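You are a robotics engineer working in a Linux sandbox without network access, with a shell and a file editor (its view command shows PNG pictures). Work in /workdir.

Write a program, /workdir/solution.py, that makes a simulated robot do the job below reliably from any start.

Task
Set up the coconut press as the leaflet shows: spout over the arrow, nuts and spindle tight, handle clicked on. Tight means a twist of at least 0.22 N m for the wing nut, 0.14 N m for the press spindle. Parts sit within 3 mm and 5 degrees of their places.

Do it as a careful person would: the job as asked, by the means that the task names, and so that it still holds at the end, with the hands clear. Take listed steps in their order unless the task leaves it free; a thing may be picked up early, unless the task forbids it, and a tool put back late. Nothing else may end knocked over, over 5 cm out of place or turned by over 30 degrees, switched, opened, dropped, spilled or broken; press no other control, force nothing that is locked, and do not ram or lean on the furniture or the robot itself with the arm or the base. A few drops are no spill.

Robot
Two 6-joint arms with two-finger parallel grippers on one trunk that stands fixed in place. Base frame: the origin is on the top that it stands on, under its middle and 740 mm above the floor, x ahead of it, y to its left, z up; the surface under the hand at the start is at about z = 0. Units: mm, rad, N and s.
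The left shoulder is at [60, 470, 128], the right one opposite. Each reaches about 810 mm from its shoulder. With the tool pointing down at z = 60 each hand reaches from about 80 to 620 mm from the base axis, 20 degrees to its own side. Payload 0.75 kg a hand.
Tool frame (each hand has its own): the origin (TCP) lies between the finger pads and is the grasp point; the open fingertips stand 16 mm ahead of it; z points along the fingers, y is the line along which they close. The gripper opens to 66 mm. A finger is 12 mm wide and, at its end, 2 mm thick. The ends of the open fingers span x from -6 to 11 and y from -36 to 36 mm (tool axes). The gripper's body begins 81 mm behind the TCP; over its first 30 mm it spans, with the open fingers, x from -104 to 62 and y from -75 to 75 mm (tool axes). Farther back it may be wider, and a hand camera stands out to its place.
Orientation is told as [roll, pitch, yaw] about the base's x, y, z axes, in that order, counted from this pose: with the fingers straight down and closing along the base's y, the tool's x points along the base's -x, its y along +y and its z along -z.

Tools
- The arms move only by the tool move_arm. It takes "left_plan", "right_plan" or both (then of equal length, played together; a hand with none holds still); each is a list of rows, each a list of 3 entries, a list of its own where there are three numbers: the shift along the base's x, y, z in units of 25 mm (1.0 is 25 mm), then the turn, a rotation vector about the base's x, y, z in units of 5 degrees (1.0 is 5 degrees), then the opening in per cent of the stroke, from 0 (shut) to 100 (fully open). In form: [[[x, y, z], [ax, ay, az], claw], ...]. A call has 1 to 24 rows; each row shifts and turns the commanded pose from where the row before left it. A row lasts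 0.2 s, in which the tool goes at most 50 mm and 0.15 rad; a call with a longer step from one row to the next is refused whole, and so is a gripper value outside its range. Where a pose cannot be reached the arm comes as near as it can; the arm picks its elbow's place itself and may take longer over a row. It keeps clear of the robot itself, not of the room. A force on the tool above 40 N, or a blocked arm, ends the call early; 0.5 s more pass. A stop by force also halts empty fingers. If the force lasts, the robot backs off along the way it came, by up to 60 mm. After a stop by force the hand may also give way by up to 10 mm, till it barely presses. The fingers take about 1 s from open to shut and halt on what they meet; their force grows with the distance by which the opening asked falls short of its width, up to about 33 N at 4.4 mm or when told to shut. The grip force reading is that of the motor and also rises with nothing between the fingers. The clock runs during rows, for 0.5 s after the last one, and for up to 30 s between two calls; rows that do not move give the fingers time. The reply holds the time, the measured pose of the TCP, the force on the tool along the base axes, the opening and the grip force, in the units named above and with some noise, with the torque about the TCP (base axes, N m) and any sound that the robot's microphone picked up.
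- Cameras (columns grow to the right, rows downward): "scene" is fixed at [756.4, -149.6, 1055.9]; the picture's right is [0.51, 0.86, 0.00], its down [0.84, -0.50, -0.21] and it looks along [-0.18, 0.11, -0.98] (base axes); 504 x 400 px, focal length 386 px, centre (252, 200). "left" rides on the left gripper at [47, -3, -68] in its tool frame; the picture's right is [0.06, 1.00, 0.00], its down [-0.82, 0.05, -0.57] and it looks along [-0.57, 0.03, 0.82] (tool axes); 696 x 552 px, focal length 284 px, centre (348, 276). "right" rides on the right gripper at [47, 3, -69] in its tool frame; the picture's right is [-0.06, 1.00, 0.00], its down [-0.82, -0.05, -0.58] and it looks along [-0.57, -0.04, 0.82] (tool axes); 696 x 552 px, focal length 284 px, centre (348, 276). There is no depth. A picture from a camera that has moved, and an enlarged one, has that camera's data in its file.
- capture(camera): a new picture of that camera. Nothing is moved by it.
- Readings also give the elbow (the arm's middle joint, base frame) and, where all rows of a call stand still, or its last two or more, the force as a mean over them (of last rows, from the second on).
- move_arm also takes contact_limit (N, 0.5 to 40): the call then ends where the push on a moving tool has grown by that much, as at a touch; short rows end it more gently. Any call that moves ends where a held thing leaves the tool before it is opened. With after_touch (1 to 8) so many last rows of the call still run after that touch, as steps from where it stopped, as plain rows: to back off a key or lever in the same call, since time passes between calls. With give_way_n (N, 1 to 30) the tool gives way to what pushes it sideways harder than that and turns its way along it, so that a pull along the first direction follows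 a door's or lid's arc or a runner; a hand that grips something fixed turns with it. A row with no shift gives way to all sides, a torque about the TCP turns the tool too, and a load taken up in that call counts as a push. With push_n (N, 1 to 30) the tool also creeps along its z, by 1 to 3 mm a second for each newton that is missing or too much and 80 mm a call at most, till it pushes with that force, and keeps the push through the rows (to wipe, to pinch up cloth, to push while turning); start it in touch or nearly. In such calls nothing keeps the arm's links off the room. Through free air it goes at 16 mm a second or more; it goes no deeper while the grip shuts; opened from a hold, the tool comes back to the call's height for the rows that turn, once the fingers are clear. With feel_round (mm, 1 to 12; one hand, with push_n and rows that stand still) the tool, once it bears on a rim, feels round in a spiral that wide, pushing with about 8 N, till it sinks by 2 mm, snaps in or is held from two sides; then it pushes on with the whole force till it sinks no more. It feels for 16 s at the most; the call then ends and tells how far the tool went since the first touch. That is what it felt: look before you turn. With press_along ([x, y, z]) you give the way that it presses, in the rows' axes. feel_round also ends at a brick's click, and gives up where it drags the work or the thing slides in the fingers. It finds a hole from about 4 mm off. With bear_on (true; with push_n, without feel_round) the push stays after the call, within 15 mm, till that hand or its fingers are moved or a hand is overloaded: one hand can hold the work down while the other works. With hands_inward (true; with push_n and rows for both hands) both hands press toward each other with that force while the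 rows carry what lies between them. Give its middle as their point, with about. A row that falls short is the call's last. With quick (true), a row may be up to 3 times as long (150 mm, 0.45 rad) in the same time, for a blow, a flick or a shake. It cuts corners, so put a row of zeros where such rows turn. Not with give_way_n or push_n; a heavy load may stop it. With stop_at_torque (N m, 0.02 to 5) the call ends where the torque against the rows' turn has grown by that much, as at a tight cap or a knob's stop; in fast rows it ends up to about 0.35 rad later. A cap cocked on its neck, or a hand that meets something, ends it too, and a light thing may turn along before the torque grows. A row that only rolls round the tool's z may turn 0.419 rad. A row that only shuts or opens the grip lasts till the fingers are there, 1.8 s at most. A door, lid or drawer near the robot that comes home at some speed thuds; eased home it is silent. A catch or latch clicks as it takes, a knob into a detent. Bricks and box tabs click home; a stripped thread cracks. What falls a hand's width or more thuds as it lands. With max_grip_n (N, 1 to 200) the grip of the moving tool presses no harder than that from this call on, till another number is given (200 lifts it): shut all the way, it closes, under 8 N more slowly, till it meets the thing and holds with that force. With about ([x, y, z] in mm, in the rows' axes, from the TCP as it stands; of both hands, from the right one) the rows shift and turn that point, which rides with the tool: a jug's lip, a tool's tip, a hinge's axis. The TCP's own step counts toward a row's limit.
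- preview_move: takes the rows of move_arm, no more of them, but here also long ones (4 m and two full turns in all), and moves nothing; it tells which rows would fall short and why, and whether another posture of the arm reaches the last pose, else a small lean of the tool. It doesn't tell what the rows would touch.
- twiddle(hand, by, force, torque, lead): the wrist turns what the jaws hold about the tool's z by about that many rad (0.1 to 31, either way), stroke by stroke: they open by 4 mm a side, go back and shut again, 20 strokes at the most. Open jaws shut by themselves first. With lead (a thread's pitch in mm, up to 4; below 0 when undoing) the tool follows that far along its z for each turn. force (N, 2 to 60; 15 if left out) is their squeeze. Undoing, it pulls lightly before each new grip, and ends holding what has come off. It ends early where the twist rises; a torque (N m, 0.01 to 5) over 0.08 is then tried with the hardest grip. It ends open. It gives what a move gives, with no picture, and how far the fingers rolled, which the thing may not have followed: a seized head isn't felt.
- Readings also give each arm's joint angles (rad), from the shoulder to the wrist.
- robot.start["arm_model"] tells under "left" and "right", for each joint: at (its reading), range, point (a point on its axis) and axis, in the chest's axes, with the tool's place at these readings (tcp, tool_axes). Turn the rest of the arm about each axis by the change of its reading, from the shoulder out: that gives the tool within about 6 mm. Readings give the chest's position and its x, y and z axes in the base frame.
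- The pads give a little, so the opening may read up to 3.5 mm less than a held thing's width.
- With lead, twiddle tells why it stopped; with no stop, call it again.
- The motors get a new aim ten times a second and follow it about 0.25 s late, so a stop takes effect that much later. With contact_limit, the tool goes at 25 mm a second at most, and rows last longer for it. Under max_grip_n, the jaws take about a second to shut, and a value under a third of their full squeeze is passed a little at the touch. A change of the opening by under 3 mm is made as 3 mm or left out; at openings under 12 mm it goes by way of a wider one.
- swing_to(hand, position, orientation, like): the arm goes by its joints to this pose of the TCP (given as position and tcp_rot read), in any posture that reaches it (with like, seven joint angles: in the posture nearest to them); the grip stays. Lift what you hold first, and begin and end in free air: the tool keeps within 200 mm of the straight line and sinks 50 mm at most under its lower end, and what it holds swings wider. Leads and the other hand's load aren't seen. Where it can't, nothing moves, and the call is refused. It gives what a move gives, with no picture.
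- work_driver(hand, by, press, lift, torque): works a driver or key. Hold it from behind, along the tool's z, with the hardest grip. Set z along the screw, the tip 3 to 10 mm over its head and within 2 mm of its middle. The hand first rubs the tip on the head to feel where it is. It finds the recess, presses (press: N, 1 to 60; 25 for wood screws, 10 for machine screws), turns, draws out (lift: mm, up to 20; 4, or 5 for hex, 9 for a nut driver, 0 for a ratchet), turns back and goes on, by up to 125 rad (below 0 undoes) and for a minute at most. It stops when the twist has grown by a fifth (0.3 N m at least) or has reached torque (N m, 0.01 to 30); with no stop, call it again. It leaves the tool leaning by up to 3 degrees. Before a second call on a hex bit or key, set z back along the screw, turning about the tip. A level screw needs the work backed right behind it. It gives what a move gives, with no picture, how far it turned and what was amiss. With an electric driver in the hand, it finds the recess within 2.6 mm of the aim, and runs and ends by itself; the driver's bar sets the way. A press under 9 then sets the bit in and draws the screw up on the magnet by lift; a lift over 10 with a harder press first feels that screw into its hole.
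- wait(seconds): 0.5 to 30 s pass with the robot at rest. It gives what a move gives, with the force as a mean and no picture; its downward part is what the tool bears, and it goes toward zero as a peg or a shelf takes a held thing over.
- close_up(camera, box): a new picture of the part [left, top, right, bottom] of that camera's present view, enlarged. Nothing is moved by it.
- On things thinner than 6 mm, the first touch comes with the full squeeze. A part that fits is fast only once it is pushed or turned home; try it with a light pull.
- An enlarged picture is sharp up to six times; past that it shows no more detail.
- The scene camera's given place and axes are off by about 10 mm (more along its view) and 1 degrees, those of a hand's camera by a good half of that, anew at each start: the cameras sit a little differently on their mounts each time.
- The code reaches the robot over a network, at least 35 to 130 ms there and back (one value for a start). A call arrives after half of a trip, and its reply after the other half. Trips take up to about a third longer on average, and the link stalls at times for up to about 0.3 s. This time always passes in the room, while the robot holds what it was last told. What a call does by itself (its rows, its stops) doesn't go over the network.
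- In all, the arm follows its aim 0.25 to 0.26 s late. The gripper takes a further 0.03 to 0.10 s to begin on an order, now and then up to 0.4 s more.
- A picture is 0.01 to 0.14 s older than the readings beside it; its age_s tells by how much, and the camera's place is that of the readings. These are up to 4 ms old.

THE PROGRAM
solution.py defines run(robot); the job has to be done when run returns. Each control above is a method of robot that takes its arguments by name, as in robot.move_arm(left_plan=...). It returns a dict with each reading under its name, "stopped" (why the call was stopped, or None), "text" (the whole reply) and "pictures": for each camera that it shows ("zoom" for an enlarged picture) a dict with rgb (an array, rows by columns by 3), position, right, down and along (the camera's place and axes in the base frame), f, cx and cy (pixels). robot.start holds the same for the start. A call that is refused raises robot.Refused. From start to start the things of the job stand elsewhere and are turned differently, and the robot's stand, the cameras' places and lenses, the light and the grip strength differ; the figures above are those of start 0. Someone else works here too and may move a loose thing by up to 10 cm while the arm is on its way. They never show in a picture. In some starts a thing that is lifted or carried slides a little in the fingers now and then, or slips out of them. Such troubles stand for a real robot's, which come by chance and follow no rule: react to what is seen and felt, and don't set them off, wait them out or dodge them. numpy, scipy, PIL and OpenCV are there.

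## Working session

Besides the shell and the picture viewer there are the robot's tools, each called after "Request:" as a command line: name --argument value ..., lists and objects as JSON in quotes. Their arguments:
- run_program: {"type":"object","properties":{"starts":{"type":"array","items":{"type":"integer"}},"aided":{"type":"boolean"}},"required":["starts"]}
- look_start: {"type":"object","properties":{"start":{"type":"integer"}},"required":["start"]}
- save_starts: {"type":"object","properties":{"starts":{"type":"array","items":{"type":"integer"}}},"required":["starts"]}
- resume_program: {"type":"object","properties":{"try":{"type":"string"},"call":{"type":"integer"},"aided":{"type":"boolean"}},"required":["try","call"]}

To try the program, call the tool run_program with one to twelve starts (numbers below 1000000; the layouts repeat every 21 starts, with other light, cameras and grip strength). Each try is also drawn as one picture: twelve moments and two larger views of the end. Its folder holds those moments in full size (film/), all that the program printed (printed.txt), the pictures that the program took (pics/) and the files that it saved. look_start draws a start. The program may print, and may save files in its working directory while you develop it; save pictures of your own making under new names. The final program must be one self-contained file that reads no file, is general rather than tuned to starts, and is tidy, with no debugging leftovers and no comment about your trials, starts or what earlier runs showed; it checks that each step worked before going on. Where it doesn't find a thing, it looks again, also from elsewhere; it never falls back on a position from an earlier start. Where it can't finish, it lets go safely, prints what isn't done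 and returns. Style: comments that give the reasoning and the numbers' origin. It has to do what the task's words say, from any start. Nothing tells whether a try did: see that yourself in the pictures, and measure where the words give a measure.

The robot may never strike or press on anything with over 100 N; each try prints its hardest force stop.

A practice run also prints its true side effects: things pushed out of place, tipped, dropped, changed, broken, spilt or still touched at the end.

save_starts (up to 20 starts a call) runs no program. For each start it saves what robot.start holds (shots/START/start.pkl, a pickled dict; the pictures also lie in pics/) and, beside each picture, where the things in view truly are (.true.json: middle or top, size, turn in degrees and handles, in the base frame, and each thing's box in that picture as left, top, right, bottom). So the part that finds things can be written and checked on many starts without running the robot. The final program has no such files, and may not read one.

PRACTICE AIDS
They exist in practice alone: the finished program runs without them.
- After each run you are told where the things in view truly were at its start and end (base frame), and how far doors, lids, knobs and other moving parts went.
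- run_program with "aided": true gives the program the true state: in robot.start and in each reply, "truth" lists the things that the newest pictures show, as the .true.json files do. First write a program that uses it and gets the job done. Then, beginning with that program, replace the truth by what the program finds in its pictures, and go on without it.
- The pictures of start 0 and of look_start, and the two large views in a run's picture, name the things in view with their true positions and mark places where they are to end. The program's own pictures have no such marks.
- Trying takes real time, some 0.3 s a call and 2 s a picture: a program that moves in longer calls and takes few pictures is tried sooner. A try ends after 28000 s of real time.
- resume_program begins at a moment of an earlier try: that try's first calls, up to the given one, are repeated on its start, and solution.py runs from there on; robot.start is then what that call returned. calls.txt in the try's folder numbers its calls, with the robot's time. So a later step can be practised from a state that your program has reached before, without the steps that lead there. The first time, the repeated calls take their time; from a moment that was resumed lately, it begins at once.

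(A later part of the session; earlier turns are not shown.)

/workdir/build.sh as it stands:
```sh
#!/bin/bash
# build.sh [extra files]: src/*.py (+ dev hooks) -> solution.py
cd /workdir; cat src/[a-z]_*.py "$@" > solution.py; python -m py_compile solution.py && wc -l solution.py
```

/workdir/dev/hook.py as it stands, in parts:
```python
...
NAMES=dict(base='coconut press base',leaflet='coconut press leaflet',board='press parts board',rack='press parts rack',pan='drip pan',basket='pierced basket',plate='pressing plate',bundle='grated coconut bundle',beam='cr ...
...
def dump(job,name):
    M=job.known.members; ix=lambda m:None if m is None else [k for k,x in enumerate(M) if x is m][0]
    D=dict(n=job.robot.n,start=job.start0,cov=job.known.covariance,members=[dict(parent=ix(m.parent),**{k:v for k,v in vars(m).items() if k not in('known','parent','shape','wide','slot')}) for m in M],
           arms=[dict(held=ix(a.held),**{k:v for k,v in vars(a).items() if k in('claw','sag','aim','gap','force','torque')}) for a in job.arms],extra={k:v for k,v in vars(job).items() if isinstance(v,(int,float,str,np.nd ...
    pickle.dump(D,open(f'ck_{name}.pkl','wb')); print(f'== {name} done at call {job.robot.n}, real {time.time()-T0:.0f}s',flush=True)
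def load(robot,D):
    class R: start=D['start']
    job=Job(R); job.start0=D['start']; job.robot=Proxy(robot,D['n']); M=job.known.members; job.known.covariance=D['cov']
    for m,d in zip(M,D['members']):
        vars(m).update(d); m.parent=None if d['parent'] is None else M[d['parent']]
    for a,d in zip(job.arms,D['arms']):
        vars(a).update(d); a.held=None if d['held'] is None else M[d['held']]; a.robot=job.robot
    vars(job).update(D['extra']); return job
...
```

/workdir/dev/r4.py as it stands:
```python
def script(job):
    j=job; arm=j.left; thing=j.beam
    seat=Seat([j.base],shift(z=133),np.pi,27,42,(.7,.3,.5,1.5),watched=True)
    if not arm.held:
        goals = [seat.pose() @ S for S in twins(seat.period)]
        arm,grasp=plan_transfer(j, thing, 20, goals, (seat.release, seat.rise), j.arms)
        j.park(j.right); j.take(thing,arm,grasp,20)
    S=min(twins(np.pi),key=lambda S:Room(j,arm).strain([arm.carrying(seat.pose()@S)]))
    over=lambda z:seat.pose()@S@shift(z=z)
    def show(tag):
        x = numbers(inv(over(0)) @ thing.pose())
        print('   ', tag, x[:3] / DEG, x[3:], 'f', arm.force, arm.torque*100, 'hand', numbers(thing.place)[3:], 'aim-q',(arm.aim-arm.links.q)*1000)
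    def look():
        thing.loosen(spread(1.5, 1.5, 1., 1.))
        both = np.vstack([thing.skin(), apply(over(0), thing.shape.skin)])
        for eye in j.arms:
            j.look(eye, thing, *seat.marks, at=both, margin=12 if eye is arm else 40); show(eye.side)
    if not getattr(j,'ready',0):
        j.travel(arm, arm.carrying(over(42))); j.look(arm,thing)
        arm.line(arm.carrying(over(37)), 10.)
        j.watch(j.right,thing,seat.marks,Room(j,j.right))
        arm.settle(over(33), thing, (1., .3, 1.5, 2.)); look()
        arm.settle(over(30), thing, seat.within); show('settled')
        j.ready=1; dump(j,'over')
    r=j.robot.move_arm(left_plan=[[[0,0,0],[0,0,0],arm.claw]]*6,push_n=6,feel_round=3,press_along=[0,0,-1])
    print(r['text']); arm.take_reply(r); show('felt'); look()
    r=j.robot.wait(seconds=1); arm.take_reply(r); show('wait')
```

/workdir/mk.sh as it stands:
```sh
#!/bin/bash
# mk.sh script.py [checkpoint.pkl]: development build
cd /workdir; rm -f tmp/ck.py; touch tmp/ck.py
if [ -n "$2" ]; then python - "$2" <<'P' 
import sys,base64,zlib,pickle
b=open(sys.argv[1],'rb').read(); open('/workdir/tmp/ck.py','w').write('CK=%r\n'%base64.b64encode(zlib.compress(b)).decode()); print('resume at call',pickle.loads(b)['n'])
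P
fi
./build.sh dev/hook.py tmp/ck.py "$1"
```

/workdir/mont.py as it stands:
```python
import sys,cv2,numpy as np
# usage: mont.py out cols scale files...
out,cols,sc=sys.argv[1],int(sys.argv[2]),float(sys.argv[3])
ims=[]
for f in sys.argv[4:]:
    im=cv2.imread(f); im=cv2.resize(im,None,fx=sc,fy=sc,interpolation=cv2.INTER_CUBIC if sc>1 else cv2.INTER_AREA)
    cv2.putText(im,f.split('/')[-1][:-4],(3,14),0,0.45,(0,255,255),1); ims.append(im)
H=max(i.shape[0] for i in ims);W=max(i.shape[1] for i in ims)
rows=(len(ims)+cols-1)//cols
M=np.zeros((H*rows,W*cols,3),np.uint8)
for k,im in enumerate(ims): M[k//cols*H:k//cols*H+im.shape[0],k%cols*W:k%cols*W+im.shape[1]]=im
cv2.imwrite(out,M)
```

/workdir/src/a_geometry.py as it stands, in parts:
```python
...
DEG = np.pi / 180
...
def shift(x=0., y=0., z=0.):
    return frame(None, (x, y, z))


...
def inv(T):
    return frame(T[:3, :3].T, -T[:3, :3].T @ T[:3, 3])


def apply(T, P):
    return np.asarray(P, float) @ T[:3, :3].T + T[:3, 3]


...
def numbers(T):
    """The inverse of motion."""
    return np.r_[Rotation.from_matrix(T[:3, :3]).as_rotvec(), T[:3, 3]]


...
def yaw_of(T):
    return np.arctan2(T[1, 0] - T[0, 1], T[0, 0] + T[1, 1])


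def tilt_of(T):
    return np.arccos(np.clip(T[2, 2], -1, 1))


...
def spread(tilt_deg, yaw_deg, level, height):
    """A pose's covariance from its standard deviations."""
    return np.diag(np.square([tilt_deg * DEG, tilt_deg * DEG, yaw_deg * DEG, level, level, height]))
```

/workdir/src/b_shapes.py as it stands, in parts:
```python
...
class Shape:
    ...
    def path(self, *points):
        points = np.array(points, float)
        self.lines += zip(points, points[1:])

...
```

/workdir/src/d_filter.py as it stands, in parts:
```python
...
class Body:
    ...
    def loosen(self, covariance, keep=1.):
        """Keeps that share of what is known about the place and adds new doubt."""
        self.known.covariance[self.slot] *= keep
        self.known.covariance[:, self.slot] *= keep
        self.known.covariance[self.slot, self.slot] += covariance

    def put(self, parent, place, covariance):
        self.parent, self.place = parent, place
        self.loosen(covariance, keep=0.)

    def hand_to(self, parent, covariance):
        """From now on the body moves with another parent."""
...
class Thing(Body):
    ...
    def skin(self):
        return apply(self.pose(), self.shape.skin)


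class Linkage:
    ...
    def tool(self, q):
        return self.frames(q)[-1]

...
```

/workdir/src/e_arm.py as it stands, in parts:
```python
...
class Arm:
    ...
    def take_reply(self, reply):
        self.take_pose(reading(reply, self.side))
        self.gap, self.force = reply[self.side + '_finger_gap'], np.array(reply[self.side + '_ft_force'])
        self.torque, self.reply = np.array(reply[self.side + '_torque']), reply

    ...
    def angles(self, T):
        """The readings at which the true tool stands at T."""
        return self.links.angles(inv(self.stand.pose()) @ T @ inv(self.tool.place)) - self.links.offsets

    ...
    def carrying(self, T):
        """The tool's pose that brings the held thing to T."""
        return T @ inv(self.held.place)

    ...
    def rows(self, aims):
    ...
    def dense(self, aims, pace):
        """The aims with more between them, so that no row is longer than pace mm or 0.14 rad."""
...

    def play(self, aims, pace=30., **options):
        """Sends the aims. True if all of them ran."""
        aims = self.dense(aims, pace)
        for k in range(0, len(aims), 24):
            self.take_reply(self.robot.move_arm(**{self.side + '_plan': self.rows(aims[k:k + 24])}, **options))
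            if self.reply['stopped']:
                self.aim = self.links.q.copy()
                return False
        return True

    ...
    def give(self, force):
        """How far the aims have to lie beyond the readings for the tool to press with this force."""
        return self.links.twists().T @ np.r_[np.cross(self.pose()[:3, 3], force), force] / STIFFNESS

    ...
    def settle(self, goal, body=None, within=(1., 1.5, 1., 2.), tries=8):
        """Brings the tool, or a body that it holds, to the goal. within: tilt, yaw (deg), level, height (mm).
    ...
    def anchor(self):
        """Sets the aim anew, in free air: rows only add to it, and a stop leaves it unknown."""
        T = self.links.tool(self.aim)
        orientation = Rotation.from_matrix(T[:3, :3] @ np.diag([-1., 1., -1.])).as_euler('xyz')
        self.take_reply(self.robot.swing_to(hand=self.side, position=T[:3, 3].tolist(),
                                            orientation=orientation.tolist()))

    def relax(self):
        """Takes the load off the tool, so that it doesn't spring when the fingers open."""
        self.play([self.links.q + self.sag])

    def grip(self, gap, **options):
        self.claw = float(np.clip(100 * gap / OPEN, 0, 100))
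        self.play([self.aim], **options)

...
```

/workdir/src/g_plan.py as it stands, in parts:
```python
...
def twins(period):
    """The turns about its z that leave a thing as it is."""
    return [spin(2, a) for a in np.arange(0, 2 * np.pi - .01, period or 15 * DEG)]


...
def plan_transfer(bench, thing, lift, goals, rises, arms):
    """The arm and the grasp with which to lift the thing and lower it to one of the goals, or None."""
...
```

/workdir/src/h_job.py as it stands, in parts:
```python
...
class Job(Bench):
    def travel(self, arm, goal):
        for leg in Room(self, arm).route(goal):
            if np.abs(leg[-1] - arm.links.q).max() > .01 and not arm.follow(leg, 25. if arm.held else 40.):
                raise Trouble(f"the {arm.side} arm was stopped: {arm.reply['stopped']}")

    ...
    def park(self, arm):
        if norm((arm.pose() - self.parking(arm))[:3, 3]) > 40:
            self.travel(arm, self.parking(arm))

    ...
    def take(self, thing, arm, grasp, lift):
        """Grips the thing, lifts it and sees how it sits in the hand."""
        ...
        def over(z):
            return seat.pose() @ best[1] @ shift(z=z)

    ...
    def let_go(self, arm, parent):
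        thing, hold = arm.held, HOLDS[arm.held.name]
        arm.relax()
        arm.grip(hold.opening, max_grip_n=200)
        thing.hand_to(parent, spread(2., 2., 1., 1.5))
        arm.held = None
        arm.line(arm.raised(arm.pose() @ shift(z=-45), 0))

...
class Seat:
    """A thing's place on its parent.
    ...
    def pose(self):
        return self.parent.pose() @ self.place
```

Request:
resume_program --try "017_start1" --call 208 --aided true

```text
start 1: the program ran to its end; ended at 466 s after 39 calls; force stops 0; side effects: press beam is still touched; picture: runs/019_start1/film.png
truly, at the start (base frame, mm): coconut press base middle [530.0, 59.0, 80.0], turned 88.0 degrees; drip pan middle [599.0, -180.0, 23.0], turned 90.0 degrees; pierced basket middle [399.0, -335.0, 45.0], turned -38.0 degrees; grated coconut bundle middle [646.0, -292.0, 38.0], turned 78.0 degrees; pressing plate middle [527.0, -306.0, 28.0], turned 15.0 degrees; cross beam middle [656.0, 329.0, 41.0], turned 92.0 degrees; wing nut middle [578.0, 262.0, 40.0], turned 92.0 degrees; wing nut middle [576.0, 336.0, 40.0], turned 92.0 degrees; press spindle middle [493.0, 404.0, 49.0], turned 92.0 degrees; red press handle middle [477.0, 293.0, 37.0], turned 92.0 degrees; coconut press leaflet middle [178.0, 41.0, 133.0], turned 88.0 degrees; press parts rack middle [555.0, 346.0, 15.0], turned 92.0 degrees; press parts board middle [530.0, -235.0, 5.0], turned 90.0 degrees
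truly, at the end (base frame, mm): coconut press base middle [349.0, 13.0, 80.0], turned 88.0 degrees; drip pan middle [364.0, 12.0, 31.0], turned 87.0 degrees; pierced basket middle [350.0, 13.0, 57.0], turned 68.0 degrees; pressing plate middle [350.0, 13.0, 95.0], turned -50.0 degrees; cross beam middle [350.0, 13.0, 165.0], turned 88.0 degrees; wing nut middle [578.0, 262.0, 40.0], turned 92.0 degrees; wing nut middle [576.0, 336.0, 40.0], turned 92.0 degrees; press spindle middle [493.0, 404.0, 49.0], turned 92.0 degrees; red press handle middle [477.0, 293.0, 37.0], turned 92.0 degrees; coconut press leaflet middle [178.0, 41.0, 133.0], turned 88.0 degrees; press parts board middle [530.0, -235.0, 5.0], turned 90.0 degrees; press parts rack middle [555.0, 346.0, 15.0], turned 92.0 degrees
atch 29 [13.1 14.2 14.5 14.5 14.6] 2.929108244952282 0.44973325729370117
    left [ 0.4 -0.5 -0. ] [ 1.7  0.3 35.1] f [ 0.2 -1.2 -2.2] [ 5.  2. -7.] hand [ 8.1 -0.  18.7] aim-q [ -4.7 -16.3 -10.1  -5.6   2.   -1.4]
   [237] right sees beam 0.81 n76 moved [-0.3  0.2 -0.2] [ 0.4  0.7 -1.6] err [-2.7 -2.3  0.5] yaw -0.9 tilt 0.5/1
   [237] right sees base 0.62 n244 moved [-0.3 -0.3  0.2] [ 1.7 -2.  -1.6] err [-2.8 -3.2 -0. ] yaw -0.8 tilt 0.0/0
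    right [ 0.4 -0.4 -0.1] [ 2.8 -0.  34.8] f [ 0.2 -1.2 -2.2] [ 5.  2. -7.] hand [ 8.  -0.1 18.7] aim-q [ -4.7 -16.3 -10.1  -5.6   2.   -1.4]
    settled [0.2 0.5 0.2] [-0.3 -0.1 29.3] f [ 0.   0.3 -4.5] [ 2.  7. -4.] hand [ 8.  -0.1 18.7] aim-q [  1.  -32.3 -22.9  -3.2   2.1  -1.3]
== over done at call 243, real 91s
   [244] STOPPED stopped in row 6 (left hand): it sank and bears again, or is held from two sides; the commanded pose is now the measured one
time: 462.8
left_position: [352.7, 20.1, 174.1]
left_tcp_rot: [-0.03, -0.552, -1.544]
left_ft_force: [-0.5, 1.0, -0.1]
left_mean force: [1.3, -1.85, 1.42]
left_torque: [-0.24, 0.03, -0.07]
left_finger_gap: 29.8
left_finger_force: 32.9
left_joint angles: [0.862, 0.347, 0.0, 1.375, 0.424, 1.033, -0.84]
left_elbow: [163.1, 349.9, 390.0]
right_position: [259.7, -15.8, 279.1]
right_tcp_rot: [0.703, -0.117, -0.873]
right_ft_force: [0.9, 0.9, 0.8]
right_mean force: [0.9, 4.65, 1.6]
right_torque: [-0.07, 0.01, -0.04]
right_finger_gap: 40.0
right_finger_force: 0.1
right_joint angles: [1.344, 0.12, 0.0, 1.412, -0.536, 1.121, 2.286]
right_elbow: [81.1, -377.1, 419.1]
left joints allow a turn about the tool's z of: [2.094, -3.84]
the left tool went since the first touch: [-1.1, 2.6, -7.2]
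chest position: [0.0, 0.0, 128.0]
chest axes: [[1.0, 0.0, 0.0], [0.0, 1.0, 0.0], [0.0, 0.0, 1.0]]
stopped in row 6 (left hand): it sank and bears again, or is held from two sides; the commanded pose is now the measured one
    felt [ 1.1 -1.   0.5] [-0.1  0.9 20.5] f [-0.5  1.  -0.1] [-24.   3.  -7.] hand [ 8.  -0.1 18.7] aim-q [ -1.6 -18.9 -82.6  17.8  73.9 -32. ]
    left [ 1.5 -6.1  0.8] [ 0.6  1.3 20.4] f [-0.5  1.  -0.1] [-24.   3.  -7.] hand [ 7.5  0.  19.1] aim-q [ -2.3 -18.7 -84.   19.   76.1 -32.4]
    right [ 1.4 -6.1  0.8] [ 0.7  1.4 20.9] f [-0.5  1.  -0.1] [-24.   3.  -7.] hand [ 7.4  0.  19. ] aim-q [ -2.3 -18.7 -84.   19.   76.1 -32.4]
    wait [ 1.4 -6.   0.7] [ 0.7  1.2 21. ] f [-0.6  0.4 -1.4] [-21.   8.  -6.] hand [ 7.4  0.  19. ] aim-q [ -1.6 -18.9 -82.6  17.8  73.9 -32. ]
```

```bash
cd /workdir && python - <<'E'
s=open('dev/r4.py').read()
a=s.index("    r=j.robot.move_arm(left_plan")
s=s[:a]+'''    for k in range(4):
        r=j.robot.move_arm(left_plan=[[[0,0,0],[0,0,0],arm.claw]]*6,push_n=6,feel_round=3,press_along=[0,0,-1])
        print(r['time'],[l for l in r['text'].split('\\n') if 'first touch' in l]); arm.take_reply(r); arm.aim=arm.links.q.copy(); show('felt'); look()
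        if (inv(over(0))@thing.pose())[2,3]<2: break
'''
s=s.replace("thing.loosen(spread(1.5, 1.5, 1., 1.))","thing.loosen(spread(3., 1.5, 1., 1.))")
open('dev/r4.py','w').write(s)
E
./mk.sh dev/r4.py runs/019_start1/ck_over.pkl
```

```text
resume at call 243
1566 solution.py
```

Request:
resume_program --try "019_start1" --call 243 --aided true

```text
start 1: the program ran to its end; ended at 498 s after 6 calls; force stops 0; side effects: press beam is still touched; picture: runs/020_start1/film.png
truly, at the start (base frame, mm): coconut press base middle [530.0, 59.0, 80.0], turned 88.0 degrees; drip pan middle [599.0, -180.0, 23.0], turned 90.0 degrees; pierced basket middle [399.0, -335.0, 45.0], turned -38.0 degrees; grated coconut bundle middle [646.0, -292.0, 38.0], turned 78.0 degrees; pressing plate middle [527.0, -306.0, 28.0], turned 15.0 degrees; cross beam middle [656.0, 329.0, 41.0], turned 92.0 degrees; wing nut middle [578.0, 262.0, 40.0], turned 92.0 degrees; wing nut middle [576.0, 336.0, 40.0], turned 92.0 degrees; press spindle middle [493.0, 404.0, 49.0], turned 92.0 degrees; red press handle middle [477.0, 293.0, 37.0], turned 92.0 degrees; coconut press leaflet middle [178.0, 41.0, 133.0], turned 88.0 degrees; press parts rack middle [555.0, 346.0, 15.0], turned 92.0 degrees; press parts board middle [530.0, -235.0, 5.0], turned 90.0 degrees
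truly, at the end (base frame, mm): coconut press base middle [349.0, 13.0, 80.0], turned 88.0 degrees; drip pan middle [364.0, 12.0, 31.0], turned 87.0 degrees; pierced basket middle [350.0, 13.0, 57.0], turned 68.0 degrees; pressing plate middle [350.0, 13.0, 95.0], turned -50.0 degrees; cross beam middle [350.0, 13.0, 145.0], turned 88.0 degrees; wing nut middle [578.0, 262.0, 40.0], turned 92.0 degrees; wing nut middle [576.0, 336.0, 40.0], turned 92.0 degrees; press spindle middle [493.0, 404.0, 49.0], turned 92.0 degrees; red press handle middle [477.0, 293.0, 37.0], turned 92.0 degrees; coconut press leaflet middle [178.0, 41.0, 133.0], turned 88.0 degrees; press parts board middle [530.0, -235.0, 5.0], turned 90.0 degrees; press parts rack middle [555.0, 346.0, 15.0], turned 92.0 degrees
   [244] STOPPED stopped in row 6 (left hand): it sank and bears again, or is held from two sides; the commanded pose is now the measured one
475.8 ['the left tool went since the first touch: [3.4, 2.3, -6.0]']
    felt [ 0.6 -1.1  3.5] [-0.   5.5 21.8] f [ 0.1 -0.3 -1.4] [-23.   1.   6.] hand [ 8.  -0.1 18.7] aim-q [0. 0. 0. 0. 0. 0.]
    left [ 0.9 -4.8  4. ] [ 0.3  5.7 22.2] f [ 0.1 -0.3 -1.4] [-23.   1.   6.] hand [ 7.4 -0.  18.4] aim-q [-0.5  1.  -2.6  1.6  2.9 -1.3]
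    right [ 0.8 -4.8  4. ] [ 0.6  5.8 22.6] f [ 0.1 -0.3 -1.4] [-23.   1.   6.] hand [ 7.4 -0.  18.4] aim-q [-0.5  1.  -2.6  1.6  2.9 -1.3]
   [247] STOPPED stopped in row 6 (left hand): it sank and bears again, or is held from two sides; the commanded pose is now the measured one
496.6 ['the left tool went since the first touch: [-4.2, 0.5, -21.0]']
    felt [-0.6 -3.   0.2] [-0.5  0.7  0.8] f [ 1.1 -0.9  0.2] [10. -1.  0.] hand [ 7.4 -0.  18.4] aim-q [0. 0. 0. 0. 0. 0.]
    left [-0.6 -0.3 -0. ] [-0.6  0.8  0.8] f [ 1.1 -0.9  0.2] [10. -1.  0.] hand [ 7.2 -0.  18. ] aim-q [-0.5  0.7 -3.3  2.   4.4 -1.3]
    right [-0.7 -0.3 -0. ] [-0.5  0.8  0.8] f [ 1.1 -0.9  0.2] [10. -1.  0.] hand [ 7.2 -0.1 18. ] aim-q [-0.5  0.7 -3.3  2.   4.4 -1.3]
```

```bash
cd /workdir
python - <<'E'
s=open('src/e_arm.py').read()
s=s.replace('''    def relax(self):''','''    def feel_down(self, force, width=3.):
        """Lets the robot feel for a hole under the held thing and push it in."""
        self.take_reply(self.robot.move_arm(**{self.side + '_plan': self.rows([self.aim] * 6)}, push_n=force,
                                            feel_round=width, press_along=[0, 0, -1]))
        self.aim = self.links.q.copy()

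    def roll(self, angle, step=.4, **options):
        """Turns the last joint alone, by step for each row. True if it got there."""
        aims = self.aim + np.outer(np.linspace(0, angle, 2 + int(abs(angle) / step))[1:], np.eye(6)[5])
        return self.send(list(aims), **options)

    def relax(self):''')
s=s.replace('''    def play(self, aims, pace=30., **options):
        """Sends the aims. True if all of them ran."""
        aims = self.dense(aims, pace)
        for k''','''    def play(self, aims, pace=30., **options):
        return self.send(self.dense(aims, pace), **options)

    def send(self, aims, **options):
        """Sends a row for each aim. True if all of them ran."""
        for k''')
open('src/e_arm.py','w').write(s)
E
cat > dev/r5.py <<'E'
def tr(job,name):
    return [(t['centre'],t['yaw'],t['tilt']) for t in job.robot.truth if t['name']==NAMES[name]]
def script(job):
    j=job; arm=j.left
    if arm.held is j.beam:
        arm.aim=arm.links.q.copy()
        j.beam.put(arm.tool,inv(arm.pose())@j.base.pose()@shift(z=133.5),spread(1,1,1,1))
        j.let_go(arm,j.base); j.park(j.right); j.look(arm,j.beam,j.base,margin=40); print(j.beam.place)
        dump(j,'beam')
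    thing=j.nuts[0]; sx=72*np.sign(j.base.pose()[1,0])
    seat=Seat([j.base,j.beam],shift(sx,0,151),0,9,24,(1.,10.,.5,1.5),release=6.)
    goals = [seat.pose() @ S for S in twins(seat.period)]
    arm,grasp=plan_transfer(j, thing, 20, goals, (seat.release, seat.rise), j.arms)
    print(arm.side,'lean', np.arcsin(-grasp[2, 0]) / DEG)
    grasp=grasp@shift(3)
    j.take(thing,arm,grasp,20)
    S=min(twins(0),key=lambda S:abs(arm.angles(arm.carrying(seat.pose()@S))[5]+1.6))
    over=lambda z:seat.pose()@S@shift(z=z)
    def show(tag):
        x = numbers(inv(over(0)) @ thing.pose())
        print('   ', tag, x[:3] / DEG, x[3:], 'f', arm.force, arm.torque*100, 'hand', numbers(thing.place)[3:], 'aim-q',(arm.aim-arm.links.q)*1000,'q5',arm.links.q[5],tr(j,'wing nut'))
    def look():
        thing.loosen(spread(3., 1.5, 1., 1.))
        both = np.vstack([thing.skin(), apply(over(0), thing.shape.skin)])
        for eye in [arm]:
            j.look(eye, thing, *seat.marks, at=both, margin=25); show(eye.side)
    j.travel(arm, arm.carrying(over(24))); look()
    arm.settle(over(15), thing, (1., 10, 1.5, 2.)); look()
    arm.settle(over(12), thing, seat.within); show('settled'); j.S=S; j.sx=sx; dump(j,'nutover')
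    arm.feel_down(4); print(arm.reply['text'][-300:]); show('felt'); look(); dump(j,'nutfelt')
VERBOSE=True
E
python - <<'E'
import pickle,sys
sys.path.insert(0,'/workdir')
D=pickle.load(open('/workdir/runs/019_start1/ck_over.pkl','rb')); D['n']=249
pickle.dump(D,open('/workdir/tmp/ck_x.pkl','wb'))
E
sed -i 's/    if arm.held is j.beam:/    if arm.held is j.beam:\n        r=j.robot.wait(seconds=.5); [a.take_reply(r) for a in j.arms]/' dev/r5.py
./mk.sh dev/r5.py tmp/ck_x.pkl; tail -8 runs/020_start1/calls.txt
```

```text
resume at call 249
1583 solution.py
242 456.7 s move_arm
243 457.6 s move_arm
244 475.8 s move_arm
245 476.0 s close_up
246 476.9 s close_up
247 496.6 s move_arm
248 496.7 s close_up
249 497.7 s close_up
```

Request:
resume_program --try "020_start1" --call 249 --aided true

```text
start 1: the program ran to its end; ended at 571 s after 40 calls; force stops 0; side effects: press nut1 is still touched; picture: runs/021_start1/film.png
truly, at the start (base frame, mm): coconut press base middle [530.0, 59.0, 80.0], turned 88.0 degrees; drip pan middle [599.0, -180.0, 23.0], turned 90.0 degrees; pierced basket middle [399.0, -335.0, 45.0], turned -38.0 degrees; grated coconut bundle middle [646.0, -292.0, 38.0], turned 78.0 degrees; pressing plate middle [527.0, -306.0, 28.0], turned 15.0 degrees; cross beam middle [656.0, 329.0, 41.0], turned 92.0 degrees; wing nut middle [578.0, 262.0, 40.0], turned 92.0 degrees; wing nut middle [576.0, 336.0, 40.0], turned 92.0 degrees; press spindle middle [493.0, 404.0, 49.0], turned 92.0 degrees; red press handle middle [477.0, 293.0, 37.0], turned 92.0 degrees; coconut press leaflet middle [178.0, 41.0, 133.0], turned 88.0 degrees; press parts rack middle [555.0, 346.0, 15.0], turned 92.0 degrees; press parts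 board middle [530.0, -235.0, 5.0], turned 90.0 degrees
truly, at the end (base frame, mm): coconut press base middle [349.0, 13.0, 80.0], turned 88.0 degrees; drip pan middle [364.0, 12.0, 31.0], turned 87.0 degrees; pierced basket middle [350.0, 13.0, 57.0], turned 68.0 degrees; pressing plate middle [350.0, 13.0, 95.0], turned -50.0 degrees; cross beam middle [349.0, 13.0, 145.0], turned 87.0 degrees; wing nut middle [578.0, 262.0, 40.0], turned 92.0 degrees; wing nut middle [352.0, 85.0, 170.0], turned 131.0 degrees; press spindle middle [493.0, 404.0, 49.0], turned 92.0 degrees; red press handle middle [477.0, 293.0, 37.0], turned 92.0 degrees; coconut press leaflet middle [178.0, 41.0, 133.0], turned 88.0 degrees; press parts rack middle [555.0, 346.0, 15.0], turned 92.0 degrees; press parts board middle [530.0, -235.0, 5.0], turned 90.0 degrees
0.4 0.3] [-0.1  0.1 -0.2] err [-2.7 -2.5 -0.2] yaw -0.4 tilt 0.4/0
   [276] left sees base 0.75 n67 moved [-0.1  0.1  0.4] [ 0.5 -0.1  0.7] err [-2.7 -3.1  0. ] yaw -0.8 tilt 0.0/0
   [276] left sees beam 0.81 n85 moved [-1.5  0.6 -0.3] [ 0.1  0.1 -2. ] err [-2.9 -2.7  0.8] yaw -0.1 tilt 1.1/0
    left [0.1 0.5 0.3] [ 3.5 -0.6 32.2] f [ 4.6 -5.6  1.7] [ 2.  5. -4.] hand [ 0.2  0.2 24.6] aim-q [ 13.3 -64.3  91.2 -15.2 -79.6  -4.1] q5 -1.6915583670140875 [([578.0, 262.0, 40.0], 92.0, 0), ([354.0, 82.0, 194.0], 133.0, 0)]
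   [279] left sees wing nut 0.86 n171 moved [-0.1 -0.2 -0.1] [ 0.1 -0.   0. ] err [-1.6 -2.9  0.6] yaw -0.9 tilt 0.8/1
   [279] left sees base 0.61 n73 moved [0.  0.1 0.3] [-0.   0.4  0.9] err [-2.7 -3.   0. ] yaw -0.7 tilt 0.0/0
   [279] left sees beam 0.77 n82 moved [0.5 0.2 0.1] [-0.4  0.1  0.8] err [-2.9 -2.8  0.8] yaw -0.1 tilt 1.0/0
    left [ 0.1 -0.8 -0.3] [-0.   0.1 14.2] f [ 2.9 -3.5  1.5] [4. 0. 3.] hand [ 0.2  0.2 24.6] aim-q [  9.7 -41.2  69.1 -18.8 -63.4   8.7] q5 -1.6849895638535308 [([578.0, 262.0, 40.0], 92.0, 0), ([351.0, 85.0, 176.0], 133.0, 1)]
    settled [ 0.1  0.  -0.2] [-1.6  0.2 11. ] f [-1.4  1.7 -1.8] [-2. -5.  3.] hand [ 0.2  0.2 24.6] aim-q [  9.5 -40.9  64.4 -22.8 -68.4  10.1] q5 -1.6861752369984768 [([578.0, 262.0, 40.0], 92.0, 0), ([350.0, 86.0, 173.0], 133.0, 0)]
== nutover done at call 287, real 200s
13, -0.407, 0.0, 1.874, 0.01, 1.635, -0.072]
right_elbow: [-3.9, -462.9, 427.1]
left joints allow a turn about the tool's z of: [4.712, -1.396]
the left tool went since the first touch: [0.3, 0.0, -1.3]
chest position: [0.0, 0.0, 128.0]
chest axes: [[1.0, 0.0, 0.0], [0.0, 1.0, 0.0], [0.0, 0.0, 1.0]]
    felt [-0.6  0.6 -2.4] [0.2 0.2 6.4] f [-1.8 -0.2 -4.2] [-29. -10.  -1.] hand [ 0.2  0.2 24.6] aim-q [0. 0. 0. 0. 0. 0.] q5 -1.6412068599043557 [([578.0, 262.0, 40.0], 92.0, 0), ([352.0, 85.0, 170.0], 131.0, 0)]
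   [289] left sees wing nut 0.84 n174 moved [ 0.9 -0.6 -0.1] [0.1 0.1 1.1] err [-2.2 -3.  -0.6] yaw -1.1 tilt 0.3/0
   [289] left sees base 0.61 n38 moved [ 0.1  0.1 -0.1] [-0.4 -0.4  1.4] err [-2.7 -3.   0. ] yaw -0.8 tilt 0.0/0
   [289] left sees beam 0.86 n76 moved [ 0.7  0.  -0.1] [ 0.4  0.9 -1.2] err [-3.1 -2.9  0.5] yaw -0.0 tilt 0.7/0
    left [ 0.4  0.1 -2.2] [-0.  -0.3  7.8] f [-1.8 -0.2 -4.2] [-29. -10.  -1.] hand [ 0.1  0.  23.7] aim-q [ 1.1  1.9 -2.8 -1.5  1.5  2.9] q5 -1.6440860814756122 [([578.0, 262.0, 40.0], 92.0, 0), ([352.0, 85.0, 170.0], 131.0, 0)]
== nutfelt done at call 289, real 250s
```

```bash
cd /workdir; cat runs/021_start1/printed.txt | cut -c1-260 | head -30; cat runs/021_start1/trace.txt; python - <<'E'
import pickle,numpy as np
np.set_printoptions(precision=1,suppress=True)
for f in ['runs/019_start1/ck_over.pkl','runs/021_start1/ck_beam.pkl','runs/021_start1/ck_nutover.pkl']:
    D=pickle.load(open(f,'rb')); q=[m['q'] for m in D['members'] if 'q' in m]
    print(f,D['arms'][0]['sag']*1000,(D['arms'][0]['aim']-q[0])*1000,q[0]*57.3)
E
```

```text
   [258] left sees beam 0.79 n136 moved [ 0.1 -1.1  0.2] [  3.1   0.7 -11.3] err [-2.7 -3.   2. ] yaw 0.2 tilt 0.5/0
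   [258] left sees base 0.74 n41 moved [0.  0.1 0.1] [-0.8 -0.   0.3] err [-2.7 -3.3 -0. ] yaw -0.8 tilt 0.0/0
[[  1.    0.   -0.    0.6]
 [ -0.    1.    0.   -0.1]
 [  0.   -0.    1.  134.8]
 [  0.    0.    0.    1. ]]
== beam done at call 258, real 141s
left lean 7.016709298534876e-15
   [262] left sees wing nut 0.88 n288 moved [ 0.4  0.  -6.1] [0.3 0.8 0.1] err [-0.9 -3.5  0. ] yaw -0.3 tilt 0.2/0
   [267] left sees wing nut 0.87 n252 moved [0.2 0.1 0.1] [-0.  -0.  -0.3] err [-0.9 -3.4 -0. ] yaw -0.3 tilt 0.3/0
   gap 36.8 33.1
   [272] left sees wing nut 0.85 n242 moved [ 0.  -0.2 -0.3] [-0.2 -0.1  0.5] err [-0.4 -3.8  0.4] yaw -0.5 tilt 0.3/1
   [276] left sees wing nut 0.85 n166 moved [0.  0.4 0.3] [-0.1  0.1 -0.2] err [-2.7 -2.5 -0.2] yaw -0.4 tilt 0.4/0
   [276] left sees base 0.75 n67 moved [-0.1  0.1  0.4] [ 0.5 -0.1  0.7] err [-2.7 -3.1  0. ] yaw -0.8 tilt 0.0/0
   [276] left sees beam 0.81 n85 moved [-1.5  0.6 -0.3] [ 0.1  0.1 -2. ] err [-2.9 -2.7  0.8] yaw -0.1 tilt 1.1/0
    left [0.1 0.5 0.3] [ 3.5 -0.6 32.2] f [ 4.6 -5.6  1.7] [ 2.  5. -4.] hand [ 0.2  0.2 24.6] aim-q [ 13.3 -64.3  91.2 -15.2 -79.6  -4.1] q5 -1.6915583670140875 [([578.0, 262.0, 40.0], 92.0, 0), ([354.0, 82.0, 194.0], 133.0, 0)]
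   [279] left sees wing nut 0.86 n171 moved [-0.1 -0.2 -0.1] [ 0.1 -0.   0. ] err [-1.6 -2.9  0.6] yaw -0.9 tilt 0.8/1
   [279] left sees base 0.61 n73 moved [0.  0.1 0.3] [-0.   0.4  0.9] err [-2.7 -3.   0. ] yaw -0.7 tilt 0.0/0
   [279] left sees beam 0.77 n82 moved [0.5 0.2 0.1] [-0.4  0.1  0.8] err [-2.9 -2.8  0.8] yaw -0.1 tilt 1.0/0
    left [ 0.1 -0.8 -0.3] [-0.   0.1 14.2] f [ 2.9 -3.5  1.5] [4. 0. 3.] hand [ 0.2  0.2 24.6] aim-q [  9.7 -41.2  69.1 -18.8 -63.4   8.7] q5 -1.6849895638535308 [([578.0, 262.0, 40.0], 92.0, 0), ([351.0, 85.0, 176.0], 133.0, 1)]
    settled [ 0.1  0.  -0.2] [-1.6  0.2 11. ] f [-1.4  1.7 -1.8] [-2. -5.  3.] hand [ 0.2  0.2 24.6] aim-q [  9.5 -40.9  64.4 -22.8 -68.4  10.1] q5 -1.6861752369984768 [([578.0, 262.0, 40.0], 92.0, 0), ([350.0, 86.0, 173.0], 133.0, 0)]
== nutover done at call 287, real 200s
13, -0.407, 0.0, 1.874, 0.01, 1.635, -0.072]
right_elbow: [-3.9, -462.9, 427.1]
left joints allow a turn about the tool's z of: [4.712, -1.396]
the left tool went since the first touch: [0.3, 0.0, -1.3]
chest position: [0.0, 0.0, 128.0]
chest axes: [[1.0, 0.0, 0.0], [0.0, 1.0, 0.0], [0.0, 0.0, 1.0]]
    felt [-0.6  0.6 -2.4] [0.2 0.2 6.4] f [-1.8 -0.2 -4.2] [-29. -10.  -1.] hand [ 0.2  0.2 24.6] aim-q [0. 0. 0. 0. 0. 0.] q5 -1.6412068599043557 [([578.0, 262.0, 40.0], 92.0, 0), ([352.0, 85.0, 170.0], 131.0, 0)]
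   [289] left sees wing nut 0.84 n174 moved [ 0.9 -0.6 -0.1] [0.1 0.1 1.1] err [-2.2 -3.  -0.6] yaw -1.1 tilt 0.3/0
251 left rows 1 p [352.2  20.1 154.8] f [ 0.8 -1.2 -7.2] tq [0.05, 0.03, 0.02] gap 29.5 32.7
252 left rows 1 p [353.4  18.1 165.1] f [ 0.1  0.8 -3.1] tq [0.03, 0.0, 0.03] gap 45.5 0.0
253 left rows 6 p [354.3  39.8 224.9] f [-0.3 -0.1 -2.5] tq [-0.04, 0.0, 0.06] gap 45.5 0.1
254 right rows 4 p [259.7 -11.7 324. ] f [-1.5 -3.5 -3. ] tq [0.09, -0.05, -0.03] gap 40.0 0.1
255 right rows 24 p [ 376.9 -363.7  332.1] f [3.6 2.2 1.8] tq [0.01, -0.03, -0.09] gap 40.0 0.1
256 right rows 14 p [ 296.2 -492.   332.7] f [1.6 0.5 2.8] tq [0.0, -0.07, -0.08] gap 40.0 0.0
257 right rows 6 p [ 301.1 -495.1  259.4] f [ 1.8 -0.1  1.9] tq [0.0, 0.03, 0.02] gap 40.0 0.1
259 left rows 1 p [354.9  40.  228.1] f [ 1.1 -2.  -0.3] tq [0.03, 0.06, -0.07] gap 51.5 0.1
260 left rows 22 p [574.3 338.3 112.7] f [-6.4  2.3 -0.6] tq [-0.05, 0.0, -0.05] gap 51.5 0.1
261 left rows 1 p [576.  336.  109.5] f [ 4.7 -1.6  1. ] tq [0.03, 0.0, 0.01] gap 51.5 0.0
263 left rows 4 p [576.5 338.   81.9] f [ 1.7 -0.1  1.3] tq [-0.03, 0.05, 0.05] gap 51.5 0.1
264 left rows 1 p [574.8 338.3  77.4] f [ 6.  -0.9  0. ] tq [0.02, 0.03, 0.04] gap 51.5 0.0
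265 left rows 1 p [574.1 338.6  77.8] f [-3.1 -0.3 -1.3] tq [-0.05, 0.0, 0.07] gap 51.5 0.1
266 left rows 1 p [575.9 338.3  78.4] f [ 0.4 -0.7 -1. ] tq [0.06, 0.06, -0.02] gap 51.5 0.1
268 left rows 3 p [577.1 338.5  56.1] f [ 0.6 -0.3  0.6] tq [0.06, 0.04, 0.02] gap 51.5 0.0
269 left rows 1 p [576.2 338.5  53.1] f [ 4.8 -0.9  0.3] tq [0.02, 0.05, 0.01] gap 51.5 0.0
270 left rows 1 p [576.2 338.4  53.1] f [ 3.  -1.   1.1] tq [0.1, -0.04, -0.02] gap 36.8 33.1
271 left rows 5 p [575.  339.5  71.4] f [-0.3  0.2 -2.7] tq [-0.01, -0.06, 0.05] gap 36.8 33.0
273 left rows 5 p [575.5 340.1 143.5] f [-7.7  1.8 -2.4] tq [-0.01, -0.02, 0.02] gap 36.8 32.8
274 left rows 24 p [354.6  86.4 202.6] f [ 3.3 -4.4  0.9] tq [-0.03, -0.05, -0.03] gap 36.8 32.8
275 left rows 1 p [355.3  86.5 207.1] f [ 4.6 -5.6  1.7] tq [0.02, 0.05, -0.04] gap 36.8 33.3
277 left rows 1 p [356.7  87.5 204.3] f [ 2.9 -5.4  2.6] tq [-0.01, 0.01, 0.03] gap 36.8 32.9
278 left rows 1 p [353.   90.2 189.9] f [ 2.9 -3.5  1.5] tq [0.04, 0.0, 0.03] gap 36.8 33.3
280 left rows 1 p [352.2  90.6 188.4] f [-0.7  0.7  0.4] tq [-0.05, 0.01, 0.02] gap 36.8 33.3
281 left rows 1 p [353.   90.7 187. ] f [-1.   1.  -0.2] tq [-0.03, 0.03, -0.06] gap 36.8 33.4
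282 left rows 1 p [351.9  91.2 186.2] f [-1.8  2.1 -1.5] tq [0.0, -0.02, -0.04] gap 36.8 33.0
283 left rows 1 p [353.8  89.7 186. ] f [ 1.2 -1.1  0.2] tq [0.04, 0.04, 0.03] gap 36.8 32.7
284 left rows 1 p [352.1  91.2 186.1] f [-1.8  1.8 -2.2] tq [-0.01, -0.06, -0.05] gap 36.8 33.4
285 left rows 1 p [352.9  88.6 186.1] f [ 0.4 -0.5 -0.4] tq [0.05, -0.02, 0.02] gap 36.8 32.9
286 left rows 1 p [353.6  89.5 186.2] f [ 2.7 -3.8  0.7] tq [-0.04, -0.01, -0.04] gap 36.8 32.7
287 left rows 1 p [351.8  90.9 186.1] f [-1.4  1.7 -1.8] tq [-0.02, -0.05, 0.03] gap 36.8 33.3
288 left rows 6 p [353.5  89.5 181.6] f [-1.8 -0.2 -4.2] tq [-0.29, -0.1, -0.01] gap 36.8 32.7
runs/019_start1/ck_over.pkl [  1.2 -31.5 -17.4  -3.3   1.4  -3.1] [  1.  -32.3 -22.9  -3.2   2.1  -1.3] [-49.5  31.9  64.2 -23.1  63.2  46.3]
runs/021_start1/ck_beam.pkl [  0.4 -16.4   2.4  -3.3  -6.9   5.3] [  5.6 -22.2   4.1   1.7  -6.2  -0. ] [-47.1  27.1  64.2 -25.   66.4  48.5]
runs/021_start1/ck_nutover.pkl [  8.9 -41.   65.1 -19.3 -69.4   2.2] [  9.5 -40.9  64.4 -22.8 -68.4  10.1] [-51.6  36.6  51.   -1.9  93.4 -96.6]
```

```bash
cd /workdir && python mont.py tmp/m.png 2 1 runs/021_start1/o0276.jpg runs/021_start1/o0289.jpg
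```

```text
(no output)
```

View /workdir/tmp/m.png

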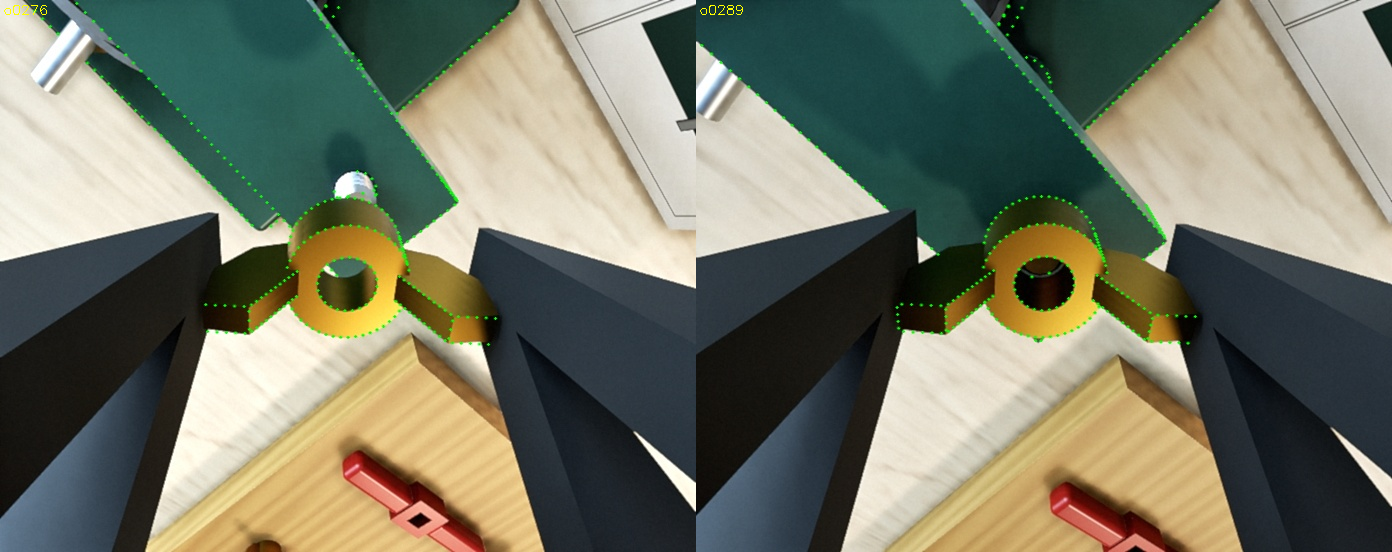

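```bash
cd /workdir
python - <<'E'
s=open('src/e_arm.py').read()
s=s.replace('''                self.aim = self.links.q.copy()
                return False''','''                self.anchor()
                return False''')
s=s.replace('''press_along=[0, 0, -1]))
        self.aim = self.links.q.copy()''','''press_along=[0, 0, -1]))
        self.anchor()''')
s=s.replace('''        """Sets the aim anew, in free air: rows only add to it, and a stop leaves it unknown."""
        T = self.links.tool(self.aim)''','''        """Aims at where the arm stands. Rows only add to the aim, and a stop leaves it unknown."""
        self.aim = self.links.q + self.sag
        T = self.links.tool(self.aim)''')
s=s.replace('''        self.take_reply(self.robot.swing_to(hand=self.side, position=T[:3, 3].tolist(),
                                            orientation=orientation.tolist()))''','''        self.take_reply(self.robot.swing_to(hand=self.side, position=T[:3, 3].tolist(),
                                            orientation=orientation.tolist()))''')
open('src/e_arm.py','w').write(s)
E
cat > dev/r6.py <<'E'
def tr(job,name):
    return [(t['centre'],t['yaw'],t['tilt']) for t in job.robot.truth if t['name']==NAMES[name] and t['centre'][2]>100]
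def script(job):
    j=job; arm=j.left; thing=arm.held
    over=lambda z:j.base.pose()@shift(j.sx,0,151+z)
    def show(tag):
        x = inv(over(0)) @ thing.pose(); t=inv(over(0))@arm.pose()
        print('   ', tag, 'nut',x[:3,3],f'tilt {tilt_of(x)/DEG:.1f} yaw {yaw_of(x)/DEG:.0f} tcp',t[:3,3], 'f', arm.force, arm.torque*100, 'aim-q',(arm.aim-arm.links.q)*1000,f'q5 {arm.links.q[5]:.3f} gap {arm.gap} t {arm.reply["time"]}')
    def look():
        thing.loosen(spread(3., 4, 1., 1.))
        j.look(arm, thing, j.beam, margin=25); show('seen'); print('      truth',tr(j,'wing nut'),tr(j,'beam'))
    arm.sag=np.array([0,-27,-15,0,0,0])*1e-3
    arm.anchor(); show('anchor')
    arm.play([arm.aim+arm.give(np.array([0,0,-4.]))]); show('press')
    for k in range(3):
        arm.roll(np.pi/2,.2); show('rolled')
        arm.roll(np.pi/2,.2); show('rolled'); look()
        thing.hand_to(j.base,spread(1,1,.5,.5)); arm.held=None
        arm.relax(); arm.grip(50); show('open')
        arm.roll(-np.pi); show('back'); look()
        arm.grip(0); show('shut'); thing.hand_to(arm.tool,spread(1,1,.5,.5)); arm.held=thing
    dump(j,'three')
E
./mk.sh dev/r6.py runs/021_start1/ck_nutfelt.pkl
```

```text
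resume at call 289
1574 solution.py
```

Request:
resume_program --try "021_start1" --call 289 --aided true

```text
start 1: the program ran to its end; ended at 609 s after 26 calls; force stops 0; side effects: press nut1 is still touched; picture: runs/022_start1/film.png
truly, at the start (base frame, mm): coconut press base middle [530.0, 59.0, 80.0], turned 88.0 degrees; drip pan middle [599.0, -180.0, 23.0], turned 90.0 degrees; pierced basket middle [399.0, -335.0, 45.0], turned -38.0 degrees; grated coconut bundle middle [646.0, -292.0, 38.0], turned 78.0 degrees; pressing plate middle [527.0, -306.0, 28.0], turned 15.0 degrees; cross beam middle [656.0, 329.0, 41.0], turned 92.0 degrees; wing nut middle [578.0, 262.0, 40.0], turned 92.0 degrees; wing nut middle [576.0, 336.0, 40.0], turned 92.0 degrees; press spindle middle [493.0, 404.0, 49.0], turned 92.0 degrees; red press handle middle [477.0, 293.0, 37.0], turned 92.0 degrees; coconut press leaflet middle [178.0, 41.0, 133.0], turned 88.0 degrees; press parts rack middle [555.0, 346.0, 15.0], turned 92.0 degrees; press parts board middle [530.0, -235.0, 5.0], turned 90.0 degrees
truly, at the end (base frame, mm): coconut press base middle [349.0, 13.0, 80.0], turned 88.0 degrees; drip pan middle [364.0, 12.0, 31.0], turned 87.0 degrees; pierced basket middle [350.0, 13.0, 57.0], turned 68.0 degrees; pressing plate middle [350.0, 13.0, 95.0], turned -50.0 degrees; cross beam middle [349.0, 13.0, 145.0], turned 87.0 degrees; wing nut middle [578.0, 262.0, 40.0], turned 92.0 degrees; wing nut middle [352.0, 85.0, 168.0], turned -47.0 degrees; press spindle middle [493.0, 404.0, 49.0], turned 92.0 degrees; red press handle middle [477.0, 293.0, 37.0], turned 92.0 degrees; coconut press leaflet middle [178.0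, 41.0, 133.0], turned 88.0 degrees; press parts rack middle [555.0, 346.0, 15.0], turned 92.0 degrees; press parts board middle [530.0, -235.0, 5.0], turned 90.0 degrees
 4. -3.  9.] aim-q [  0.5 -27.2 -12.3  -2.8  -4.5   8.4] q5 1.485 gap 36.8 t 589.2
    seen nut [-0.2  0.2  6.3] tilt 0.4 yaw -136 tcp [ 0.1 -0.  31.2] f [ 1.1 -0.7  0.5] [ 4. -3.  9.] aim-q [  0.3 -26.8 -13.2  -1.6  -2.2   6.1] q5 1.487 gap 36.8 t 589.2
      truth [([352.0, 85.0, 168.0], 132.0, 0)] [([349.0, 13.0, 145.0], 87.0, 0)]
    open nut [-0.2  0.2  6.3] tilt 0.4 yaw -136 tcp [-0.1 -0.6 31.4] f [ 0.9 -0.5  0. ] [ 0.  8. -3.] aim-q [  0.  -27.4 -13.7  -1.6   1.2  -1.8] q5 1.489 gap 49.8 t 592.1
    back nut [-0.2  0.2  6.3] tilt 0.4 yaw -136 tcp [-0.5 -0.6 31.4] f [ 1.5 -1.1 -1.5] [ 6. -5. -8.] aim-q [  0.2 -28.6 -11.7   0.   -0.1 -17.1] q5 -1.637 gap 49.8 t 594.4
    seen nut [-0.1  0.1  6.5] tilt 0.6 yaw -136 tcp [-1.  -0.6 31.7] f [ 1.5 -1.1 -1.5] [ 6. -5. -8.] aim-q [  1.6 -28.2 -13.   -1.4   1.9  -7.2] q5 -1.647 gap 49.8 t 594.4
      truth [([352.0, 85.0, 168.0], 132.0, 0)] [([349.0, 13.0, 145.0], 87.0, 0)]
    shut nut [-0.1  0.1  6.5] tilt 0.6 yaw -136 tcp [-0.1 -0.3 31.9] f [1.  0.4 0. ] [-1.  6. -7.] aim-q [  0.9 -27.5 -13.1  -1.4  -2.3  -4.6] q5 -1.650 gap 36.8 t 596.8
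    rolled nut [0.4 0.3 6. ] tilt 0.9 yaw 135 tcp [ 0.1 -0.  31.5] f [-0.3 -1.4 -0.2] [10. -9.  9.] aim-q [  0.5 -26.6 -15.3  -1.   -0.4  12.1] q5 -0.096 gap 36.8 t 599.1
    rolled nut [ 0.5 -0.   5.8] tilt 1.4 yaw 45 tcp [ 0.2 -0.1 31.3] f [-1.5  0.1 -3.5] [-2. -3.  9.] aim-q [ -0.3 -28.2 -13.2   1.1  -2.9   8.9] q5 1.478 gap 36.8 t 601.3
    seen nut [-0.2  0.1  5.8] tilt 0.4 yaw 45 tcp [-0.1  0.1 31. ] f [-1.5  0.1 -3.5] [-2. -3.  9.] aim-q [ -0.1 -27.7 -14.1   1.9  -0.4   7. ] q5 1.480 gap 36.8 t 601.3
      truth [([352.0, 85.0, 168.0], -47.0, 0)] [([349.0, 13.0, 145.0], 87.0, 0)]
    open nut [-0.2  0.1  5.8] tilt 0.4 yaw 45 tcp [-0.1 -0.4 31. ] f [ 0.5 -0.9  0. ] [ 1.  7. -2.] aim-q [  0.5 -27.1 -14.7  -3.2   1.4  -1.5] q5 1.482 gap 49.8 t 604.2
    back nut [-0.2  0.1  5.8] tilt 0.4 yaw 45 tcp [-0.9 -0.6 32.2] f [ 1.1 -1.  -0.1] [ 2. -1.  0.] aim-q [  0.9 -27.5 -10.8  -1.8   0.3 -16.6] q5 -1.645 gap 49.8 t 606.4
    seen nut [-0.1  0.   5.8] tilt 0.5 yaw 45 tcp [-1.3 -0.5 32.4] f [ 1.1 -1.  -0.1] [ 2. -1.  0.] aim-q [  1.1 -28.  -10.8  -1.5   0.1 -10.5] q5 -1.651 gap 49.8 t 606.4
      truth [([352.0, 85.0, 168.0], -47.0, 0)] [([349.0, 13.0, 145.0], 87.0, 0)]
    shut nut [-0.1  0.   5.8] tilt 0.5 yaw 45 tcp [-0.4  0.4 32.8] f [ 0.9 -0.4 -0.2] [ 2. 10. -9.] aim-q [  1.2 -26.9 -11.1  -1.1  -5.5  -7.2] q5 -1.654 gap 36.8 t 608.8
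== three done at call 315, real 212s
```

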